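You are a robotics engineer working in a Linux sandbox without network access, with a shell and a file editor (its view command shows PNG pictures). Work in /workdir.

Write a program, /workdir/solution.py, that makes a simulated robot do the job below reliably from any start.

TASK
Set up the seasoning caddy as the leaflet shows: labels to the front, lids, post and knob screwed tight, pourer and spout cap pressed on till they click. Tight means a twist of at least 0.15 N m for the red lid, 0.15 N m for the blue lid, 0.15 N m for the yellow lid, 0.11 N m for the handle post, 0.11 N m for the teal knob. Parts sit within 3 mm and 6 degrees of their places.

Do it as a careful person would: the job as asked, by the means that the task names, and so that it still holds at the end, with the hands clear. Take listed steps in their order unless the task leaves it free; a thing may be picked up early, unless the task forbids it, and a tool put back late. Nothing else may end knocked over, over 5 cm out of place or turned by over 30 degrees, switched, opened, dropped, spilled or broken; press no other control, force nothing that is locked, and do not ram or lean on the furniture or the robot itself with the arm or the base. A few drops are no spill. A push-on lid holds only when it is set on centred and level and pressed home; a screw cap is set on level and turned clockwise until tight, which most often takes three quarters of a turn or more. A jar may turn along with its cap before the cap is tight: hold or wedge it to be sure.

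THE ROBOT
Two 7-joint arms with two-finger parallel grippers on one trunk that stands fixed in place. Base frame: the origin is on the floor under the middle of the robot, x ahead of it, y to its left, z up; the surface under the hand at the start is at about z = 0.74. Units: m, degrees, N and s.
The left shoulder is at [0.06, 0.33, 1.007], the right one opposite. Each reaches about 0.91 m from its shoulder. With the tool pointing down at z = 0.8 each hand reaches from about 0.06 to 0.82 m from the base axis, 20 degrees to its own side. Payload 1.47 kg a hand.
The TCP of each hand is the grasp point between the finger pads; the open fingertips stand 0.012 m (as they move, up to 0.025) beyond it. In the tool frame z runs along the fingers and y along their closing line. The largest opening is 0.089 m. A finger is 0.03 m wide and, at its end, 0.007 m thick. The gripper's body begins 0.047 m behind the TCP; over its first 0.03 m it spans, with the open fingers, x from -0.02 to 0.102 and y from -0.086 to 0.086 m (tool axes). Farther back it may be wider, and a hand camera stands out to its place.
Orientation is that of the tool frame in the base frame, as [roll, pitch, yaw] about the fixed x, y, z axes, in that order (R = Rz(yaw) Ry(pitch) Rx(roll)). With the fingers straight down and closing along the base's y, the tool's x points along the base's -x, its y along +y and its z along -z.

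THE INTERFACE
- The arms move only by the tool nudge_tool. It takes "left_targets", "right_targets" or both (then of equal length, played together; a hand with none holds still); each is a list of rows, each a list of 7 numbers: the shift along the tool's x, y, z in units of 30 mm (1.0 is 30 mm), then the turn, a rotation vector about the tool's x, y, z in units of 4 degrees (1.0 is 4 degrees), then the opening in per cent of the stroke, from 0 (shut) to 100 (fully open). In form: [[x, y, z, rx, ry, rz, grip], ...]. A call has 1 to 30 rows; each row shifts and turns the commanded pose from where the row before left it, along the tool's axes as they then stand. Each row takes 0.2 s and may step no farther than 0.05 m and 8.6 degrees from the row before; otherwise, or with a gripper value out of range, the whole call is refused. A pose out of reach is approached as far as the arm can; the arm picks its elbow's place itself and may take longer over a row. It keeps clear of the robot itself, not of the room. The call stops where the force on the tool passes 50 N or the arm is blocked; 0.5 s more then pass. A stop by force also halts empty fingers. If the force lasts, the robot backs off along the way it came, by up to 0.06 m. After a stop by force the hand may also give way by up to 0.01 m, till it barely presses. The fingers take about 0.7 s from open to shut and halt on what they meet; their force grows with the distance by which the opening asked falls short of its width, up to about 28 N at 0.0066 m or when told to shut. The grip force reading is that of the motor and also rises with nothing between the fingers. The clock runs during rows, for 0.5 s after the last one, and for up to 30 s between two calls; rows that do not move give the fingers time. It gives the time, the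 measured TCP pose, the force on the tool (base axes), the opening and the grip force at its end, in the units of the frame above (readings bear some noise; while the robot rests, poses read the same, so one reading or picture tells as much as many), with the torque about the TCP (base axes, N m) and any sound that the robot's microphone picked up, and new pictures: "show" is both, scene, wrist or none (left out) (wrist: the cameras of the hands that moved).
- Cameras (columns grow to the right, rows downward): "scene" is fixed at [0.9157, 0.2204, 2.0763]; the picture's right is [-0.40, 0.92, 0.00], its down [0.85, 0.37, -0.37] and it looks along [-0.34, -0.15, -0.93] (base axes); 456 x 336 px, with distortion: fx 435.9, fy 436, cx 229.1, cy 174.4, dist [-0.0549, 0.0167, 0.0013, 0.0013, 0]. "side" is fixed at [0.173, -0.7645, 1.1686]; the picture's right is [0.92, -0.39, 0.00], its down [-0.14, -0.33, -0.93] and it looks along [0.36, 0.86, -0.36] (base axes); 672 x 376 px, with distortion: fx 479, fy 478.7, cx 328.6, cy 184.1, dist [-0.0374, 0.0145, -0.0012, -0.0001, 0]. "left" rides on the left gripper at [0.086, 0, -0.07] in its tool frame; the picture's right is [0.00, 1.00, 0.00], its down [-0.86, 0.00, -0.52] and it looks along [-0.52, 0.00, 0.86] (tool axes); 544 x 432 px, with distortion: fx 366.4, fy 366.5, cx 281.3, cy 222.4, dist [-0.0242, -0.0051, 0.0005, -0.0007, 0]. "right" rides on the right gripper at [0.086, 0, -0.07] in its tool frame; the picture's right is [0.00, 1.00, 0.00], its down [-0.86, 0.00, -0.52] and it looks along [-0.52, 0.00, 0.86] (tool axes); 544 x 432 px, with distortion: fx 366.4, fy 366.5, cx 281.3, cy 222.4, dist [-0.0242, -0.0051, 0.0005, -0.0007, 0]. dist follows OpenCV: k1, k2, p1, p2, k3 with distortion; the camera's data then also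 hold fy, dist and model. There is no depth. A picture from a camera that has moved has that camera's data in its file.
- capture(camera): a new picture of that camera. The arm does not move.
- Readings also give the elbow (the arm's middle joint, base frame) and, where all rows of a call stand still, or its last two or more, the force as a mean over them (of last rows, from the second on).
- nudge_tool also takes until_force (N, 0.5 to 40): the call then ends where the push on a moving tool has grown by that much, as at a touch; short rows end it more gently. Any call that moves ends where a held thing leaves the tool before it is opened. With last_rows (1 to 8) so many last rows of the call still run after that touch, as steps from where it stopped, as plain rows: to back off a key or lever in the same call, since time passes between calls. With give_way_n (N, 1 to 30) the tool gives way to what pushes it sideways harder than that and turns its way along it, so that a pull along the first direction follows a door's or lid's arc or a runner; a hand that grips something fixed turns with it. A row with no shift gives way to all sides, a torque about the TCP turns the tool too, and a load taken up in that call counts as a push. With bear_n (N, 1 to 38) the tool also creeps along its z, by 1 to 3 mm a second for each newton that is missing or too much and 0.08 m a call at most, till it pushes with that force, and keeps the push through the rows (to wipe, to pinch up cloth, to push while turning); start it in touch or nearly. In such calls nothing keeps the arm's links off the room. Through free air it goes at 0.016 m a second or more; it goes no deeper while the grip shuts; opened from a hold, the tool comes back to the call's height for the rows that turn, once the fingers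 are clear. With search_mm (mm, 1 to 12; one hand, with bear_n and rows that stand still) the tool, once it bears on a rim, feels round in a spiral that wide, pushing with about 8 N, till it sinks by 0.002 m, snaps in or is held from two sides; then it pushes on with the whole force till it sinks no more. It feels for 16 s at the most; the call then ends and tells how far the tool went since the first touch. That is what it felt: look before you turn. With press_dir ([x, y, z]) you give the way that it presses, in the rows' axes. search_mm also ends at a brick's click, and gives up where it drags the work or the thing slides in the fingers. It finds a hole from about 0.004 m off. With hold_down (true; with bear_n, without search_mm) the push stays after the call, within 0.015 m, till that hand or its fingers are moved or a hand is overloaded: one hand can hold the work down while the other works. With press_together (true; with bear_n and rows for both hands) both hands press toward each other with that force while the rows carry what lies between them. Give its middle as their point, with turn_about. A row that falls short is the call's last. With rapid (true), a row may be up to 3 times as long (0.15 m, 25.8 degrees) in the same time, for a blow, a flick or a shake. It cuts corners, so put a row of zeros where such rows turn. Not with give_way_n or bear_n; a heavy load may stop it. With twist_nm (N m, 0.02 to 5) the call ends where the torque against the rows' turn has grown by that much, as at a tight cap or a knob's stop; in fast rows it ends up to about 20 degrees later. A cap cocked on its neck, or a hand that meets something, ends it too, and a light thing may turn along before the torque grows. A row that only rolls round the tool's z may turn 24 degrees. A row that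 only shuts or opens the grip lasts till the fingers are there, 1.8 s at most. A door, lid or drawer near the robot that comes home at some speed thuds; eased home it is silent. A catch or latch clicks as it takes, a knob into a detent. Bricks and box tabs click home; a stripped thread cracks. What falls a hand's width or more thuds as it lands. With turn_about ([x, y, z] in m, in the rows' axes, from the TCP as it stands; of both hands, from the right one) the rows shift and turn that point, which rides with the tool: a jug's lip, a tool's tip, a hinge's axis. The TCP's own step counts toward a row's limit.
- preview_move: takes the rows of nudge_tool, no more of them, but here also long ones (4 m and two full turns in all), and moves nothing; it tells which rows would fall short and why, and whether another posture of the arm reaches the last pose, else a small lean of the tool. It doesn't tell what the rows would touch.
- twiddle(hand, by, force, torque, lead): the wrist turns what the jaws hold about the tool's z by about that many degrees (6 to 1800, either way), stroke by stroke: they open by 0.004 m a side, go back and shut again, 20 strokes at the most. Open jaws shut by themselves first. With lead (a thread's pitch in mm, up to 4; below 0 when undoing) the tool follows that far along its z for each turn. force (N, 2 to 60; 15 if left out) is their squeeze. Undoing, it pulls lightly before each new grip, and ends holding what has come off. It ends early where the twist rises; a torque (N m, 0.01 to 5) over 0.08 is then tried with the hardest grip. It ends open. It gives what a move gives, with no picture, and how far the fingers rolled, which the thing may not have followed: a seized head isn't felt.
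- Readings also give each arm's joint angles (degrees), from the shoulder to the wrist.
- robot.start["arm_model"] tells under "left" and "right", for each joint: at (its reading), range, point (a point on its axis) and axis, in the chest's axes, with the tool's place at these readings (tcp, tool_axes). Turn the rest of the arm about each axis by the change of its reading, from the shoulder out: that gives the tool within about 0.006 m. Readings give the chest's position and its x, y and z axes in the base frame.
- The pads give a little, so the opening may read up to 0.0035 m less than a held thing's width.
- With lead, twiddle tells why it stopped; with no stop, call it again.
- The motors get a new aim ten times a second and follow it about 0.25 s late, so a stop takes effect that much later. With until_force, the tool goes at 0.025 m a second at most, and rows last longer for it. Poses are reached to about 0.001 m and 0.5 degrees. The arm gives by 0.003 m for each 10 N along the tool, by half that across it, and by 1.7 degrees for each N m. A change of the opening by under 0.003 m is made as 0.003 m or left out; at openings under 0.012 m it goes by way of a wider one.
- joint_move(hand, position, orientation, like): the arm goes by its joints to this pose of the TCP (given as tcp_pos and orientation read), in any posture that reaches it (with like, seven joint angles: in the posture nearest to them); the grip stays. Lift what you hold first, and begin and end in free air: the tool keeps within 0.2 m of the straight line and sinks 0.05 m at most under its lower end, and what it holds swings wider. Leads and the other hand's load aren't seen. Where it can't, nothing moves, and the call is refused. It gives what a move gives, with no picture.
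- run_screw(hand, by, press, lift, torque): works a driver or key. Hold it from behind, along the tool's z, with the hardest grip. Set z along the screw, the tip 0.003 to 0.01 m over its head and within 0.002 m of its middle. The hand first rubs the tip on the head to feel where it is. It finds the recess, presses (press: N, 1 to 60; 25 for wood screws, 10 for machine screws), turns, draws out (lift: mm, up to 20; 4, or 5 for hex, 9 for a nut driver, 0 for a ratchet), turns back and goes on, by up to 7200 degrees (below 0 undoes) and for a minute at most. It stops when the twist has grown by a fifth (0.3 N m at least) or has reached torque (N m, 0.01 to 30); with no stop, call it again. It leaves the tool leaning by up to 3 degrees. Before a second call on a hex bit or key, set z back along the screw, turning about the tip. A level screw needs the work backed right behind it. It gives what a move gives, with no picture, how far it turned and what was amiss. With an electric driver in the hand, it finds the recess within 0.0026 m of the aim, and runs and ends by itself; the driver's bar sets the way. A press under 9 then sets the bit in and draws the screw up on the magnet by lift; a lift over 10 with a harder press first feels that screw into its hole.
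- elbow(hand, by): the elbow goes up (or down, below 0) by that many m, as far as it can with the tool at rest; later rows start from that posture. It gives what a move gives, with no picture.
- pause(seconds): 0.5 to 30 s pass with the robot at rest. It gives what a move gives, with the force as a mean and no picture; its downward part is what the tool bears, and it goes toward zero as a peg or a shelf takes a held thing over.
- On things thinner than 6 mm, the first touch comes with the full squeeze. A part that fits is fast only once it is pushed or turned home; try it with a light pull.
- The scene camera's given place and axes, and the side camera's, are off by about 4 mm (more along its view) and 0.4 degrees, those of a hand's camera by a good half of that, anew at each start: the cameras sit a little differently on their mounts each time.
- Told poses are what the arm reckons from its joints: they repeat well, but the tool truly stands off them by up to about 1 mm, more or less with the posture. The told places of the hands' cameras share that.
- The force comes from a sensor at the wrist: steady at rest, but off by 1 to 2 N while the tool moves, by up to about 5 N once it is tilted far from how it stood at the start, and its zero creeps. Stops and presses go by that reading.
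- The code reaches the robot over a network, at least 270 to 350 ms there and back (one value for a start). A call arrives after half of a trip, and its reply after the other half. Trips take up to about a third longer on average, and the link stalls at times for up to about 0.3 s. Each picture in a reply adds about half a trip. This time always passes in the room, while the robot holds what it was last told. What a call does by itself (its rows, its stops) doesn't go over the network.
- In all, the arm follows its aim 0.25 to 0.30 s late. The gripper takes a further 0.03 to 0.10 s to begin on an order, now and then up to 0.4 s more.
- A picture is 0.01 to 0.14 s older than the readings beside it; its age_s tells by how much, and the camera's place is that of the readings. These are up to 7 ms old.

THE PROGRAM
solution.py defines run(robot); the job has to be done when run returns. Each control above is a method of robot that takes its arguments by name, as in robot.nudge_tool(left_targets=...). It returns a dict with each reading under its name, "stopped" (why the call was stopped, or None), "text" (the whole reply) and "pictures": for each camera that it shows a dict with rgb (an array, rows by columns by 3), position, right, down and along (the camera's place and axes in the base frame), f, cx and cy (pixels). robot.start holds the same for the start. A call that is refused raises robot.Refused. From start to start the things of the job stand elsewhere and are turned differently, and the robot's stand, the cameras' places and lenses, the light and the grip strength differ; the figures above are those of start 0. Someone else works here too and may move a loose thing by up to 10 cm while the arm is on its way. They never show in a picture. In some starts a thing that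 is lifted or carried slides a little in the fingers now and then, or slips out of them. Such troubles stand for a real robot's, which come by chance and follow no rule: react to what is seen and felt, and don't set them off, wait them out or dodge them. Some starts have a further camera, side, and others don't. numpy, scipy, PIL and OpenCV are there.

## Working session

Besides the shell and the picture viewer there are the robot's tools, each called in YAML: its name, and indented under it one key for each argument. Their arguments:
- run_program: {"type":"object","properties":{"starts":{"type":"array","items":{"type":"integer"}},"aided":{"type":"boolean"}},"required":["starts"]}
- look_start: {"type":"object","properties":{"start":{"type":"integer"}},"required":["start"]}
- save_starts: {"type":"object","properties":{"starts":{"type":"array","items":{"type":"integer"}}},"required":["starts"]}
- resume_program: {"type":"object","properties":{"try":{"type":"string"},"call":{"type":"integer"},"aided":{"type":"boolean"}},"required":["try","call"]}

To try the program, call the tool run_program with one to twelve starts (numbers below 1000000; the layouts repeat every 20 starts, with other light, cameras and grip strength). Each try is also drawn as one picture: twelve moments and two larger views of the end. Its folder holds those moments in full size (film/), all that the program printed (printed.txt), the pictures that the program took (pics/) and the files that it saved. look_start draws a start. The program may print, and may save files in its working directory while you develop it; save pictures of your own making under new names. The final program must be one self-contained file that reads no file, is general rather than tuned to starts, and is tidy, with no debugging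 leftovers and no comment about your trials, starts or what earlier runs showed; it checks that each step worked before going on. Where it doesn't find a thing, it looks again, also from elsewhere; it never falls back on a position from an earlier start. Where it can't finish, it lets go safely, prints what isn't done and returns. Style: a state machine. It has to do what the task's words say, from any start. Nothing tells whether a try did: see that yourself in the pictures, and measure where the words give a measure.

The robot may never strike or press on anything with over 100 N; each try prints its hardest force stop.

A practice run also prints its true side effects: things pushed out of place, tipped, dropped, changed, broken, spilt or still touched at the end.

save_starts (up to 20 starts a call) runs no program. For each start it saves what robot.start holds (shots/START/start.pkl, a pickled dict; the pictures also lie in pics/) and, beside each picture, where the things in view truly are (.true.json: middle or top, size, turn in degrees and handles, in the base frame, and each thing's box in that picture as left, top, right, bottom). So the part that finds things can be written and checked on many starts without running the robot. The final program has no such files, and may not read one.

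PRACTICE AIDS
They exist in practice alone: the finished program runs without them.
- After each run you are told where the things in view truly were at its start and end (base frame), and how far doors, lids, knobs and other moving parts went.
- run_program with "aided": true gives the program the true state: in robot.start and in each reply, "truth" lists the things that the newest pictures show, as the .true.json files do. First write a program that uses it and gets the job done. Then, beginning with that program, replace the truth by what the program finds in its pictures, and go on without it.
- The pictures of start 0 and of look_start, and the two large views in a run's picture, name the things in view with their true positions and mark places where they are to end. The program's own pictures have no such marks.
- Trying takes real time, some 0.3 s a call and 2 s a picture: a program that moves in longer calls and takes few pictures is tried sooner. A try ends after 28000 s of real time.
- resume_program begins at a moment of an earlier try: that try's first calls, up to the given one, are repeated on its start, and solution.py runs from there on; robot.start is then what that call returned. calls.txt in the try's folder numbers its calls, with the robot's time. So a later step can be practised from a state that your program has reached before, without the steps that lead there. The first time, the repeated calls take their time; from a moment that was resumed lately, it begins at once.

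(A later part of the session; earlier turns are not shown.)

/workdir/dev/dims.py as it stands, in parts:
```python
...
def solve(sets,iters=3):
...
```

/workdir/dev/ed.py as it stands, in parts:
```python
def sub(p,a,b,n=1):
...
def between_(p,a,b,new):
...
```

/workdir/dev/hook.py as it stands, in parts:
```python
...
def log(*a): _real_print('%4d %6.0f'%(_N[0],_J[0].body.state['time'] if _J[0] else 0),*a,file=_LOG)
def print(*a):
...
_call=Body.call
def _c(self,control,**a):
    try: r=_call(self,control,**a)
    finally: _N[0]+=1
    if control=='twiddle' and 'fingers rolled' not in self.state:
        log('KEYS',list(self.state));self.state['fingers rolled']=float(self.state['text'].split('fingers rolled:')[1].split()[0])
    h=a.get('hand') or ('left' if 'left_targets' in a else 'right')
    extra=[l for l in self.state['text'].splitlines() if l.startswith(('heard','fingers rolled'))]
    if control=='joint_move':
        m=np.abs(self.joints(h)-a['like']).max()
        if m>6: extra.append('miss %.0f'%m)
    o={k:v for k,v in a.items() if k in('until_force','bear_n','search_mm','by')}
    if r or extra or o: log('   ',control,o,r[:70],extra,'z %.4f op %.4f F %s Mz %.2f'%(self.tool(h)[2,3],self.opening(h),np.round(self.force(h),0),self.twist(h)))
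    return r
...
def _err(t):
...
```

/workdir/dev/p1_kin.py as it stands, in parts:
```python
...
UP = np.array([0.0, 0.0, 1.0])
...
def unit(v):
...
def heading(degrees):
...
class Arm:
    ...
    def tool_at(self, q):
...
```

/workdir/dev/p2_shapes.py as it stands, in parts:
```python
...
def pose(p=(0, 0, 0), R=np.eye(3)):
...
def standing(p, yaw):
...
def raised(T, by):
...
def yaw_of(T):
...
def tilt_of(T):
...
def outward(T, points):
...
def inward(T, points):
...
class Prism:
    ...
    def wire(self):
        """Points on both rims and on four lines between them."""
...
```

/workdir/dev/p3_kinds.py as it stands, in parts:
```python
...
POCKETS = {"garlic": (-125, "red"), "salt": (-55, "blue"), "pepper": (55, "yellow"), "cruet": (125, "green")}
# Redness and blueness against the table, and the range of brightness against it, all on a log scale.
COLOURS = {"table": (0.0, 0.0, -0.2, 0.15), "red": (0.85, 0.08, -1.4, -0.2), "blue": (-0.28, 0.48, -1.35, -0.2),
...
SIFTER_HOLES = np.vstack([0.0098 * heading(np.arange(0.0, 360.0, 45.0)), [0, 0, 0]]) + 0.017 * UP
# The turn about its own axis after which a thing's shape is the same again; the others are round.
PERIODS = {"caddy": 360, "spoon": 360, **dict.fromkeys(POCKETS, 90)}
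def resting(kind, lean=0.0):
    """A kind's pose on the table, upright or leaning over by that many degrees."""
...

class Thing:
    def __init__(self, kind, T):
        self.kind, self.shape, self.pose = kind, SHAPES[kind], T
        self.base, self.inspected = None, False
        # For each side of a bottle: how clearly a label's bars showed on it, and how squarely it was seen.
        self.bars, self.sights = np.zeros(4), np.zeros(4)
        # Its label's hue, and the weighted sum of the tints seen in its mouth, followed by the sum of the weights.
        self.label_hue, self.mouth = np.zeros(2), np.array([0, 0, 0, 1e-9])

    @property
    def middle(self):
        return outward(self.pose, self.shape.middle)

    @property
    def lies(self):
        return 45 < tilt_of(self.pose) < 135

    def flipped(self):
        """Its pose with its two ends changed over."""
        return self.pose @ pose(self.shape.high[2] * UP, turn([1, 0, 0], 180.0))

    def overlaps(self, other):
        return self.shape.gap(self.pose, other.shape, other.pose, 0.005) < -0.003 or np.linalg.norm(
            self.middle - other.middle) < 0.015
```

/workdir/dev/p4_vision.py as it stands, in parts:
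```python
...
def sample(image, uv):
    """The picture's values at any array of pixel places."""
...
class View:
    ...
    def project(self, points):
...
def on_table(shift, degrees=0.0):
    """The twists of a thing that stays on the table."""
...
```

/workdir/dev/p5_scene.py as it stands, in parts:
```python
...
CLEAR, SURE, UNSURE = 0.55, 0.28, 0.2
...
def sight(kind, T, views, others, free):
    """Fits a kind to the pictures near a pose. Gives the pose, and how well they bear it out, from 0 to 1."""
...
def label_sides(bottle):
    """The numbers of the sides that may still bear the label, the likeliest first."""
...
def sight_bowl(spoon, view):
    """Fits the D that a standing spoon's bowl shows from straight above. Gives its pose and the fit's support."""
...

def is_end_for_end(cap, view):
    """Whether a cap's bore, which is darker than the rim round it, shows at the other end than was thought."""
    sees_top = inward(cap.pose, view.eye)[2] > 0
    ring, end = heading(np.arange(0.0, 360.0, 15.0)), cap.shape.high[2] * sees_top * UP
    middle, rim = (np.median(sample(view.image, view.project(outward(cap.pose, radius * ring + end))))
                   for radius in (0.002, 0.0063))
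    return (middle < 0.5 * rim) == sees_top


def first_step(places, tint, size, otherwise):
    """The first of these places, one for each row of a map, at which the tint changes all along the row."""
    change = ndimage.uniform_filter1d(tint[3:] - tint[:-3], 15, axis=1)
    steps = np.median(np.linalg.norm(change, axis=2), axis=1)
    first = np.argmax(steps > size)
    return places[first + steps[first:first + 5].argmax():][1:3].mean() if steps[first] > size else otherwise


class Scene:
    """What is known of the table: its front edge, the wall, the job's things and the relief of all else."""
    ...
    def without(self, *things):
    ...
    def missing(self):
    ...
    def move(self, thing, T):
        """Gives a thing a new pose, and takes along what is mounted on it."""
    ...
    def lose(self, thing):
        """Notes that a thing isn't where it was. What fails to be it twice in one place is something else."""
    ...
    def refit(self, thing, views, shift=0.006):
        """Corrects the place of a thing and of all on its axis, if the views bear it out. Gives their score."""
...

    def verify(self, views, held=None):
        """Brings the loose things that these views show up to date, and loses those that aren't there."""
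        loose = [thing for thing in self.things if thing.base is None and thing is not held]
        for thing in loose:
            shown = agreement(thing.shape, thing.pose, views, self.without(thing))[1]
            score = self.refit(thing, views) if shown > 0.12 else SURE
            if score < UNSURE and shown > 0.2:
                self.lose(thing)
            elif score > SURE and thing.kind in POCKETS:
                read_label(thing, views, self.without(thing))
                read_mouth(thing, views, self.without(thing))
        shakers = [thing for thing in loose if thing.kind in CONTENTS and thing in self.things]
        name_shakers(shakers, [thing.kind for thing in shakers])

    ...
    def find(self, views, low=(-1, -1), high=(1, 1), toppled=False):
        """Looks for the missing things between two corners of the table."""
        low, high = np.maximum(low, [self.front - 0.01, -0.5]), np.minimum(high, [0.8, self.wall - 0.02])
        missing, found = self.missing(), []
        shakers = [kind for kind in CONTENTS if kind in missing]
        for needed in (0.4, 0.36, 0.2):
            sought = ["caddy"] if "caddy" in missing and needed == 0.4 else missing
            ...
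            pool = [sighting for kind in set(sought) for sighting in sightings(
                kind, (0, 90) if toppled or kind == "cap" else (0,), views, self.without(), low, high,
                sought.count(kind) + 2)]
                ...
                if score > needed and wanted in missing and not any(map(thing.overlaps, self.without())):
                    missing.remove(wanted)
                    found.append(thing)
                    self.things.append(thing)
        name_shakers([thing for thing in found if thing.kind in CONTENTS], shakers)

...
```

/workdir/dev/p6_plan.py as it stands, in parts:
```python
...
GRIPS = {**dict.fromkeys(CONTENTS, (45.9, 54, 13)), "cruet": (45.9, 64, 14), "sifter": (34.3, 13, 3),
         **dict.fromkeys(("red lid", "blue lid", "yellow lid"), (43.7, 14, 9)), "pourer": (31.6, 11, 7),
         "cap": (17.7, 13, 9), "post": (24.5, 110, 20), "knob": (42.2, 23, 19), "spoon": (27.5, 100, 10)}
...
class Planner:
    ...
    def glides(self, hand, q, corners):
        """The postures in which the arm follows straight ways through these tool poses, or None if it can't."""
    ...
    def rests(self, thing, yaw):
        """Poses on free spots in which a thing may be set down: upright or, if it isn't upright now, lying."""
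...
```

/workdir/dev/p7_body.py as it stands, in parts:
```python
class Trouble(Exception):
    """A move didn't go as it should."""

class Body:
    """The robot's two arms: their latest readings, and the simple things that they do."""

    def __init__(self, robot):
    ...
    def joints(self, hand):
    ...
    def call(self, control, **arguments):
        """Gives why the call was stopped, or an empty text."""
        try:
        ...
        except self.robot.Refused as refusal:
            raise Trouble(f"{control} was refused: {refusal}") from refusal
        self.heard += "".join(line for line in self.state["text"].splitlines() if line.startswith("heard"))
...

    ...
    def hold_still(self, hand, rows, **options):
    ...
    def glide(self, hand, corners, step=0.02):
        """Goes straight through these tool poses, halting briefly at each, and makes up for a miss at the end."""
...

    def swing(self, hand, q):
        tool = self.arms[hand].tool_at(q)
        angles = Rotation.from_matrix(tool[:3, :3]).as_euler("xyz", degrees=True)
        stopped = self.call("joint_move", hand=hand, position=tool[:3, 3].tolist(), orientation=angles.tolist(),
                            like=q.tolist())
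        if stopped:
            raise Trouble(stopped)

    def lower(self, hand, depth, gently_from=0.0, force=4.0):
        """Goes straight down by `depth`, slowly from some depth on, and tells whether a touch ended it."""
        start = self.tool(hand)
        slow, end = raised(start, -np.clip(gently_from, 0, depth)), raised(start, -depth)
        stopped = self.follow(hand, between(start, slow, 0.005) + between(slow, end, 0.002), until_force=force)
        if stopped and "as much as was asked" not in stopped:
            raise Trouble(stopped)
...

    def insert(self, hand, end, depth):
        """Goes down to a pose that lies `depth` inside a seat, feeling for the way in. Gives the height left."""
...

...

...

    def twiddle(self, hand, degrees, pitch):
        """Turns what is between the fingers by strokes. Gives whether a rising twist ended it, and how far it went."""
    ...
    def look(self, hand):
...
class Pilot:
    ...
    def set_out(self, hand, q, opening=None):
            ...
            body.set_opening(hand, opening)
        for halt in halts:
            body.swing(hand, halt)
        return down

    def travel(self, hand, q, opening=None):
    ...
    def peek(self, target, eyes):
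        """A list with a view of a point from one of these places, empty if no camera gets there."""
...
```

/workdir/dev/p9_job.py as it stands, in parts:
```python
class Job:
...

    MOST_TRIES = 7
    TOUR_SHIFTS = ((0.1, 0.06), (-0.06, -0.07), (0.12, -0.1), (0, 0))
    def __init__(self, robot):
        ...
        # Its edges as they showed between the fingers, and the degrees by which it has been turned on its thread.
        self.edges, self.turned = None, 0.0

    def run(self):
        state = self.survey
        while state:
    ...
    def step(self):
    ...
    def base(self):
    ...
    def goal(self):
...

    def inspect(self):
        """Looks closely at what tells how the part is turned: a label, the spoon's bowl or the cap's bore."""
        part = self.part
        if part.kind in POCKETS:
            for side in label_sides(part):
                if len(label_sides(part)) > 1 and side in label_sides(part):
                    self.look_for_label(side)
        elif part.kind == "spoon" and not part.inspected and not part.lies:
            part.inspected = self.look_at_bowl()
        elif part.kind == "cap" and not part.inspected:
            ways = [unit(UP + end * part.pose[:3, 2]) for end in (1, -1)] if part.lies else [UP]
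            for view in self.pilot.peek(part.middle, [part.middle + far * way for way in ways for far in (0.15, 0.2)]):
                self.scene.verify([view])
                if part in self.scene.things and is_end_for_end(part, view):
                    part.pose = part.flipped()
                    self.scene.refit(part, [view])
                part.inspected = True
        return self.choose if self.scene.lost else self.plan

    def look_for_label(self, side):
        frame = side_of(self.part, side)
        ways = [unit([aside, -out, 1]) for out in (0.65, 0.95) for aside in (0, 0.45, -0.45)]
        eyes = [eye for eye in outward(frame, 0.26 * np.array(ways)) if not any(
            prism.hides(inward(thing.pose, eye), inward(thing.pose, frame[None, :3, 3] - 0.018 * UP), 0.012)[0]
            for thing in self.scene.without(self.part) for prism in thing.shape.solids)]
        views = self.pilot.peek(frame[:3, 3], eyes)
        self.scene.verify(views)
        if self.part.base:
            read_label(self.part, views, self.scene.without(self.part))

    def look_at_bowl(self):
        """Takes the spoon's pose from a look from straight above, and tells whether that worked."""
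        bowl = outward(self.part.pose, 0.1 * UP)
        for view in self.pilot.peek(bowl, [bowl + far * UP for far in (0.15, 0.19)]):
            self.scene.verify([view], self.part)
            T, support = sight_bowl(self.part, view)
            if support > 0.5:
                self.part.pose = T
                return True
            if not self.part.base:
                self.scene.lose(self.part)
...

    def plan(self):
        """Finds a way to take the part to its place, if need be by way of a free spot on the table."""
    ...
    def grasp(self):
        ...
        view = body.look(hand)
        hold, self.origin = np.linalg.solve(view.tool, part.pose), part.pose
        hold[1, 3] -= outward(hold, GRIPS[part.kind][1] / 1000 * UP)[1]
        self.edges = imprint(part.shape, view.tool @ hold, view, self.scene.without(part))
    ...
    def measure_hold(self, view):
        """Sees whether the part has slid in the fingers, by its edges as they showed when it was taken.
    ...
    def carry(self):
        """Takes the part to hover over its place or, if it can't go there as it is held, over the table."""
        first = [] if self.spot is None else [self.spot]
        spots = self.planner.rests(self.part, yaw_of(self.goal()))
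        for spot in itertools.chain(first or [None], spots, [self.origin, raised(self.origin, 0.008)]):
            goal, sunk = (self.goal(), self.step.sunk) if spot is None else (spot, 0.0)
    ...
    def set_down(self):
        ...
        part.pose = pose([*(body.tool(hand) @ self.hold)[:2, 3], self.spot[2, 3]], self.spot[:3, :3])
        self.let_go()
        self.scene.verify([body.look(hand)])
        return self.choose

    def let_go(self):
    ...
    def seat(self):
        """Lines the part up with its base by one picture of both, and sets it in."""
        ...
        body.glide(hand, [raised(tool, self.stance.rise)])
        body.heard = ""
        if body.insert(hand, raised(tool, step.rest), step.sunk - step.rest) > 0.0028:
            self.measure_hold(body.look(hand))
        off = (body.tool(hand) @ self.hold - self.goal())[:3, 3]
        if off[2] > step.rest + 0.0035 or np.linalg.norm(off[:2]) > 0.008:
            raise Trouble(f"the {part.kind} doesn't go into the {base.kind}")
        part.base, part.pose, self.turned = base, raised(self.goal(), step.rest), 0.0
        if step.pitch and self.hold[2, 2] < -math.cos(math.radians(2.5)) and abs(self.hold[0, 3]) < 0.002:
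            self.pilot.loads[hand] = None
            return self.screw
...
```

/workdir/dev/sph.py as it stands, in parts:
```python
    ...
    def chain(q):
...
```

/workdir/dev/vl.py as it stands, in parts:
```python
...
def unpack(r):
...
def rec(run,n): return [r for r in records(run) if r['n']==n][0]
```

```bash
cd /workdir; export OMP_NUM_THREADS=1 OPENBLAS_NUM_THREADS=1; python3 - <<'P'
exec(open('/workdir/dev/ed.py').read())
# ---- scene
sub('p5_scene.py','''    def verify(self, views, held=None):''','''    def reorient(self, thing, views):
        """Finds the way in which a thing rests, by trying every way against close views. Gives their score."""
        kind, spot = thing.kind, thing.middle * [1, 1, 0]
        found = [sight(kind, standing(spot, yaw) @ resting(kind, lean), views, self.without(thing),
                       on_table(0.01, 17 * (kind in PERIODS or lean % 180 > 0)))
                 for lean in leans_of(kind) for yaw in range(0, 360 if lean % 180 else PERIODS.get(kind, 1), 30)]
        T, score = max(found, key=lambda sighting: sighting[1])
        if score > UNSURE:
            thing.pose = T
        return score

    def verify(self, views, held=None):''')
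sub('p3_kinds.py','''class Thing:''','''def leans_of(kind):
    """The leans at which a kind can come to rest on the table."""
    return (0, 90, -90) if kind == "spoon" else (0, 90) if kind in ("pourer", "post", *POCKETS) else (0, 90, 180)


class Thing:''')
sub('p3_kinds.py','''        self.base, self.inspected = None, False
''','''        # What it is mounted on, and whether its way of resting is beyond doubt.
        self.base, self.inspected = None, kind not in ("cap", "spoon")
''')
sub('p5_scene.py','''                    missing.remove(wanted)
''','''                    missing.remove(wanted)
                    thing.inspected &= not toppled and score > SURE
''')
sub('p5_scene.py','''kind, (0, 90) if toppled or kind == "cap" else (0,), views''','''kind, leans_of(kind) if toppled else (0, 90) if kind == "cap" else (0,), views''')
# ---- job
between_('p9_job.py','    def inspect(self):','    def look_for_label','''    def inspect(self):
        """Looks closely at what tells how the part rests and how it is turned."""
        part = self.part
        if not part.inspected:
            part.inspected = part.kind == "spoon" and not part.lies and self.look_at_bowl() or self.look_all_round()
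            if not part.inspected:
                self.scene.lose(part)
        for side in label_sides(part) if part.kind in POCKETS and part.inspected else ():
            if len(label_sides(part)) > 1 and side in label_sides(part):
                self.look_for_label(side)
        return self.choose if self.scene.lost else self.plan

    def look_from(self, point, ways):
        """A list with a close view of a point on the part, from one of these directions."""
        views = self.pilot.peek(point, [point + far * unit(way) for way in ways for far in (0.15, 0.2)])
        self.scene.verify(views, self.part)
        return views

    def look_all_round(self):
        """Finds how the part rests by looks from above and aslant, and tells whether it is there at all."""
        part = self.part
        above = self.look_from(outward(part.pose, part.shape.wire[:, 2].max() * UP) if not part.lies else part.middle,
                               [UP]) or self.look_from(part.middle, UP + 0.4 * heading(np.arange(0, 360, 60)))
        if above and self.scene.reorient(part, above) < UNSURE:
            return False
        sides = [part.pose[:3, 2], -part.pose[:3, 2]] if part.lies else heading(np.arange(0, 360, 60))
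        views = above + self.look_from(part.middle, [UP + side for side in sides])
        if views and self.scene.reorient(part, views) < UNSURE:
            return False
        if views and part.kind in BORES and is_end_for_end(part, views[-1 if part.lies else 0]):
            part.pose = part.flipped()
            self.scene.refit(part, views)
        return part.kind != "spoon" or part.lies or self.look_at_bowl()

''')
between_('p9_job.py','    def look_at_bowl(self):','    def plan(self):','''    def look_at_bowl(self):
        """Takes the spoon's pose from a look from straight above, and tells whether that worked."""
        for view in self.look_from(outward(self.part.pose, 0.1 * UP), [UP]):
            T, support = sight_bowl(self.part, view)
            if support > 0.5:
                self.part.pose = T
                return True
        return False

''')
between_('p5_scene.py','def is_end_for_end','def first_step','''def is_end_for_end(thing, view):
    """Whether a thing's bore, which is darker than the rim round it, shows at the other end than was thought."""
    sees_top = inward(thing.pose, view.eye)[2] > 0
    ring, end = heading(np.arange(0.0, 360.0, 15.0)), thing.shape.high[2] * sees_top * UP
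    inside, outside, darkness = BORES[thing.kind]
    bore, rim = (np.median(sample(view.image, view.project(outward(thing.pose, radius * ring + end))))
                 for radius in (inside, outside))
    return (bore < darkness * rim) == sees_top


''')
sub('p3_kinds.py',"# The turn about its own","""# For things with like ends: a radius inside the bore at the foot, one on its rim, and how dark the bore is at least.
BORES = {"cap": (0.002, 0.0063, 0.5), **dict.fromkeys(LIDS, (0.016, 0.0208, 0.7))}
# The turn about its own""")
sub('p3_kinds.py',"# Redness and blueness against","LIDS = (\"red lid\", \"blue lid\", \"yellow lid\")\n# Redness and blueness against")
sub('p6_plan.py','dict.fromkeys(("red lid", "blue lid", "yellow lid"), ','dict.fromkeys(LIDS, ')
# seat
between_('p9_job.py','        body.heard = ""\n        if body.insert','        part.base, part.pose, self.turned','''        body.heard = ""
        depth = step.sunk - step.rest
        inside = max(0.0035, 0.45 * depth)
        if body.insert(hand, raised(tool, step.rest), depth, inside) > inside:
            self.measure_hold(body.look(hand))
            if (body.tool(hand) @ self.hold - self.goal())[2, 3] > step.rest + inside:
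                self.misses += 1
                raise Trouble(f"the {part.kind} doesn't go into the {base.kind}")
''')
between_('p7_body.py','    def insert(self','    def twiddle','''    def insert(self, hand, end, depth, inside):
        """Goes down to a pose that lies `depth` inside a seat. Gives the height that is left.

        Where it sticks at more than `inside`, it is on the rim, and feels for the way in."""
        down = (-end[2, :3]).tolist()

        def height():
            return (self.tool(hand) - end)[2, 3]

        self.lower(hand, height() + 0.003, height() - depth - 0.003, 5)
        for _ in range(3):
            before = height()
            if before < 0.0015:
                break
            self.hold_still(hand, 5, bear_n=7, give_way_n=2, press_dir=down)
            if height() > before - 0.001:
                if height() > inside:
                    self.hold_still(hand, 3, bear_n=10, search_mm=5, press_dir=down)
                if height() > before - 0.002:
                    break
        return height()

''')
sub('p9_job.py','''        self.edges, self.turned = None, 0.0
''','''        self.edges, self.turned = None, 0.0
        # How often it has failed to go in since it was taken.
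        self.misses = 0
''')
sub('p9_job.py','''        hold, self.origin = np.linalg.solve(view.tool, part.pose), part.pose
''','''        hold, self.origin, self.misses = np.linalg.solve(view.tool, part.pose), part.pose, 0
''')
sub('p9_job.py','''        first = [] if self.spot is None else [self.spot]
        spots = self.planner.rests(self.part, yaw_of(self.goal()))
        for spot in itertools.chain(first or [None], spots,''','''        first = [self.spot] if self.spot is not None or self.misses < 2 else []
        spots = self.planner.rests(self.part, yaw_of(self.goal()))
        for spot in itertools.chain(first, spots,''')
sub('p9_job.py','''        self.let_go()
        self.scene.verify([body.look(hand)])
''','''        part.inspected = not self.misses and part.kind != "spoon"
        self.let_go()
        self.scene.verify([body.look(hand)], None if part.inspected else part)
''')
# refusal
between_('p7_body.py','    def swing(self','    def lower(self','''    def swing(self, hand, q):
        """Goes to a posture by the joints, and tells whether the robot found a way."""
        tool = self.arms[hand].tool_at(q)
        angles = Rotation.from_matrix(tool[:3, :3]).as_euler("xyz", degrees=True)
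        try:
            stopped = self.call("joint_move", hand=hand, position=tool[:3, 3].tolist(), orientation=angles.tolist(),
                                like=q.tolist())
        except Refusal:
            return False
        if stopped:
            raise Trouble(stopped)
        return True

''')
sub('p7_body.py','''class Body:''','''class Refusal(Trouble):
    """The robot would not make a move."""


class Body:''')
sub('p7_body.py','raise Trouble(f"{control} was refused','raise Refusal(f"{control} was refused')
sub('p7_body.py','''        for halt in halts:
            body.swing(hand, halt)
        return down
''','''        return down if all(body.swing(hand, halt) or self.creep(hand, halt) for halt in halts) else None

    def creep(self, hand, q):
        """Goes to a posture in short stretches, by the joints or else along the tool's way. Tells if it got there."""
        body, start = self.body, self.body.joints(hand)
        for halt in np.linspace(start, q, 3 + int(np.abs(q - start).max() / 40))[1:]:
            if not body.swing(hand, halt):
                tool = body.arms[hand].tool_at(halt)
                if self.planner.glides(hand, body.joints(hand), [tool]) is None:
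                    return False
                body.glide(hand, [tool])
        return True
''')
sub('p9_job.py','MOST_TRIES = 7','MOST_TRIES = 10')
# hook
sub('hook.py','''    try: r=_call(self,control,**a)
    finally: _N[0]+=1
''','''    try: r=_call(self,control,**a)
    except Refusal as e:
        log('    REFUSED',str(e)[:90],'from',self.joints(a['hand']).round() if 'hand' in a else '','to',np.round(a.get('like',0)));raise
    _N[0]+=1
''')
between_('hook.py',"    if control=='twiddle' and","    h=a.get","")
sub('hook.py','''_mh=Job''','''_ro=Scene.reorient
def _o(self,t,views):
    s=_ro(self,t,views);log('    reorient',t.kind,len(views),'%.2f'%s,'axis %.0f'%math.degrees(math.atan2(*t.pose[[1,0],2])),_err(t),[x['yaw'] for x in _J[-1] if x['kind']==t.kind]);return s
Scene.reorient=_o
_mh=Job''')
P
python3 - <<'P'
exec(open('/workdir/dev/vl.py').read())
import time
for run,ns in (('024_start12',(417,421)),('024_start12',(421,)),('024_start12',(423,)),('024_start12',(435,439)),('024_start1',(476,)),('024_start1',(478,)),('024_start1',(472,476))):
    rs=[rec(run,n) for n in ns];U=[unpack(r) for r in rs];v,S,part=U[0];t=time.time()
    s=S.reorient(part,[u[0] for u in U]);print(run,ns,'%.2f'%s,'tilt %.0f axis %.0f'%(tilt_of(part.pose),np.degrees(np.arctan2(*part.pose[[1,0],2]))),[(t['yaw'],t['tilt'],np.round((part.middle-t['centre'])*1e3,1)) for t in rs[0]['truth'] if t['kind']=='cap'],'%.1fs'%(time.time()-t))
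P
```

```text
024_start12 (417, 421) 0.65 tilt 90 axis -72 [(-72.0, 90, array([-0.9, -1. , -0.3]))] 0.4s
024_start12 (421,) 0.85 tilt 90 axis -73 [(-72.0, 90, array([ 0.6, -0.9, -0.3]))] 0.1s
024_start12 (423,) 0.85 tilt 90 axis -72 [(-72.0, 90, array([ 0.3, -0.7, -0.3]))] 0.1s
024_start12 (435, 439) 0.56 tilt 90 axis -58 [(-144.0, 90, array([ 0.2, -1.9, -0.3]))] 0.3s
024_start1 (476,) 0.59 tilt 0 axis 0 [(-104.0, 0, array([0.5, 0.9, 0. ]))] 0.2s
024_start1 (478,) 0.67 tilt 0 axis 0 [(-104.0, 0, array([ 0.4, -0.1,  0. ]))] 0.2s
024_start1 (472, 476) 0.54 tilt 180 axis -90 [(-104.0, 0, array([-1.2,  0.8,  0. ]))] 0.3s
```

```bash
cd /workdir; ./build.sh dev
```

```text
2120 solution.py
```

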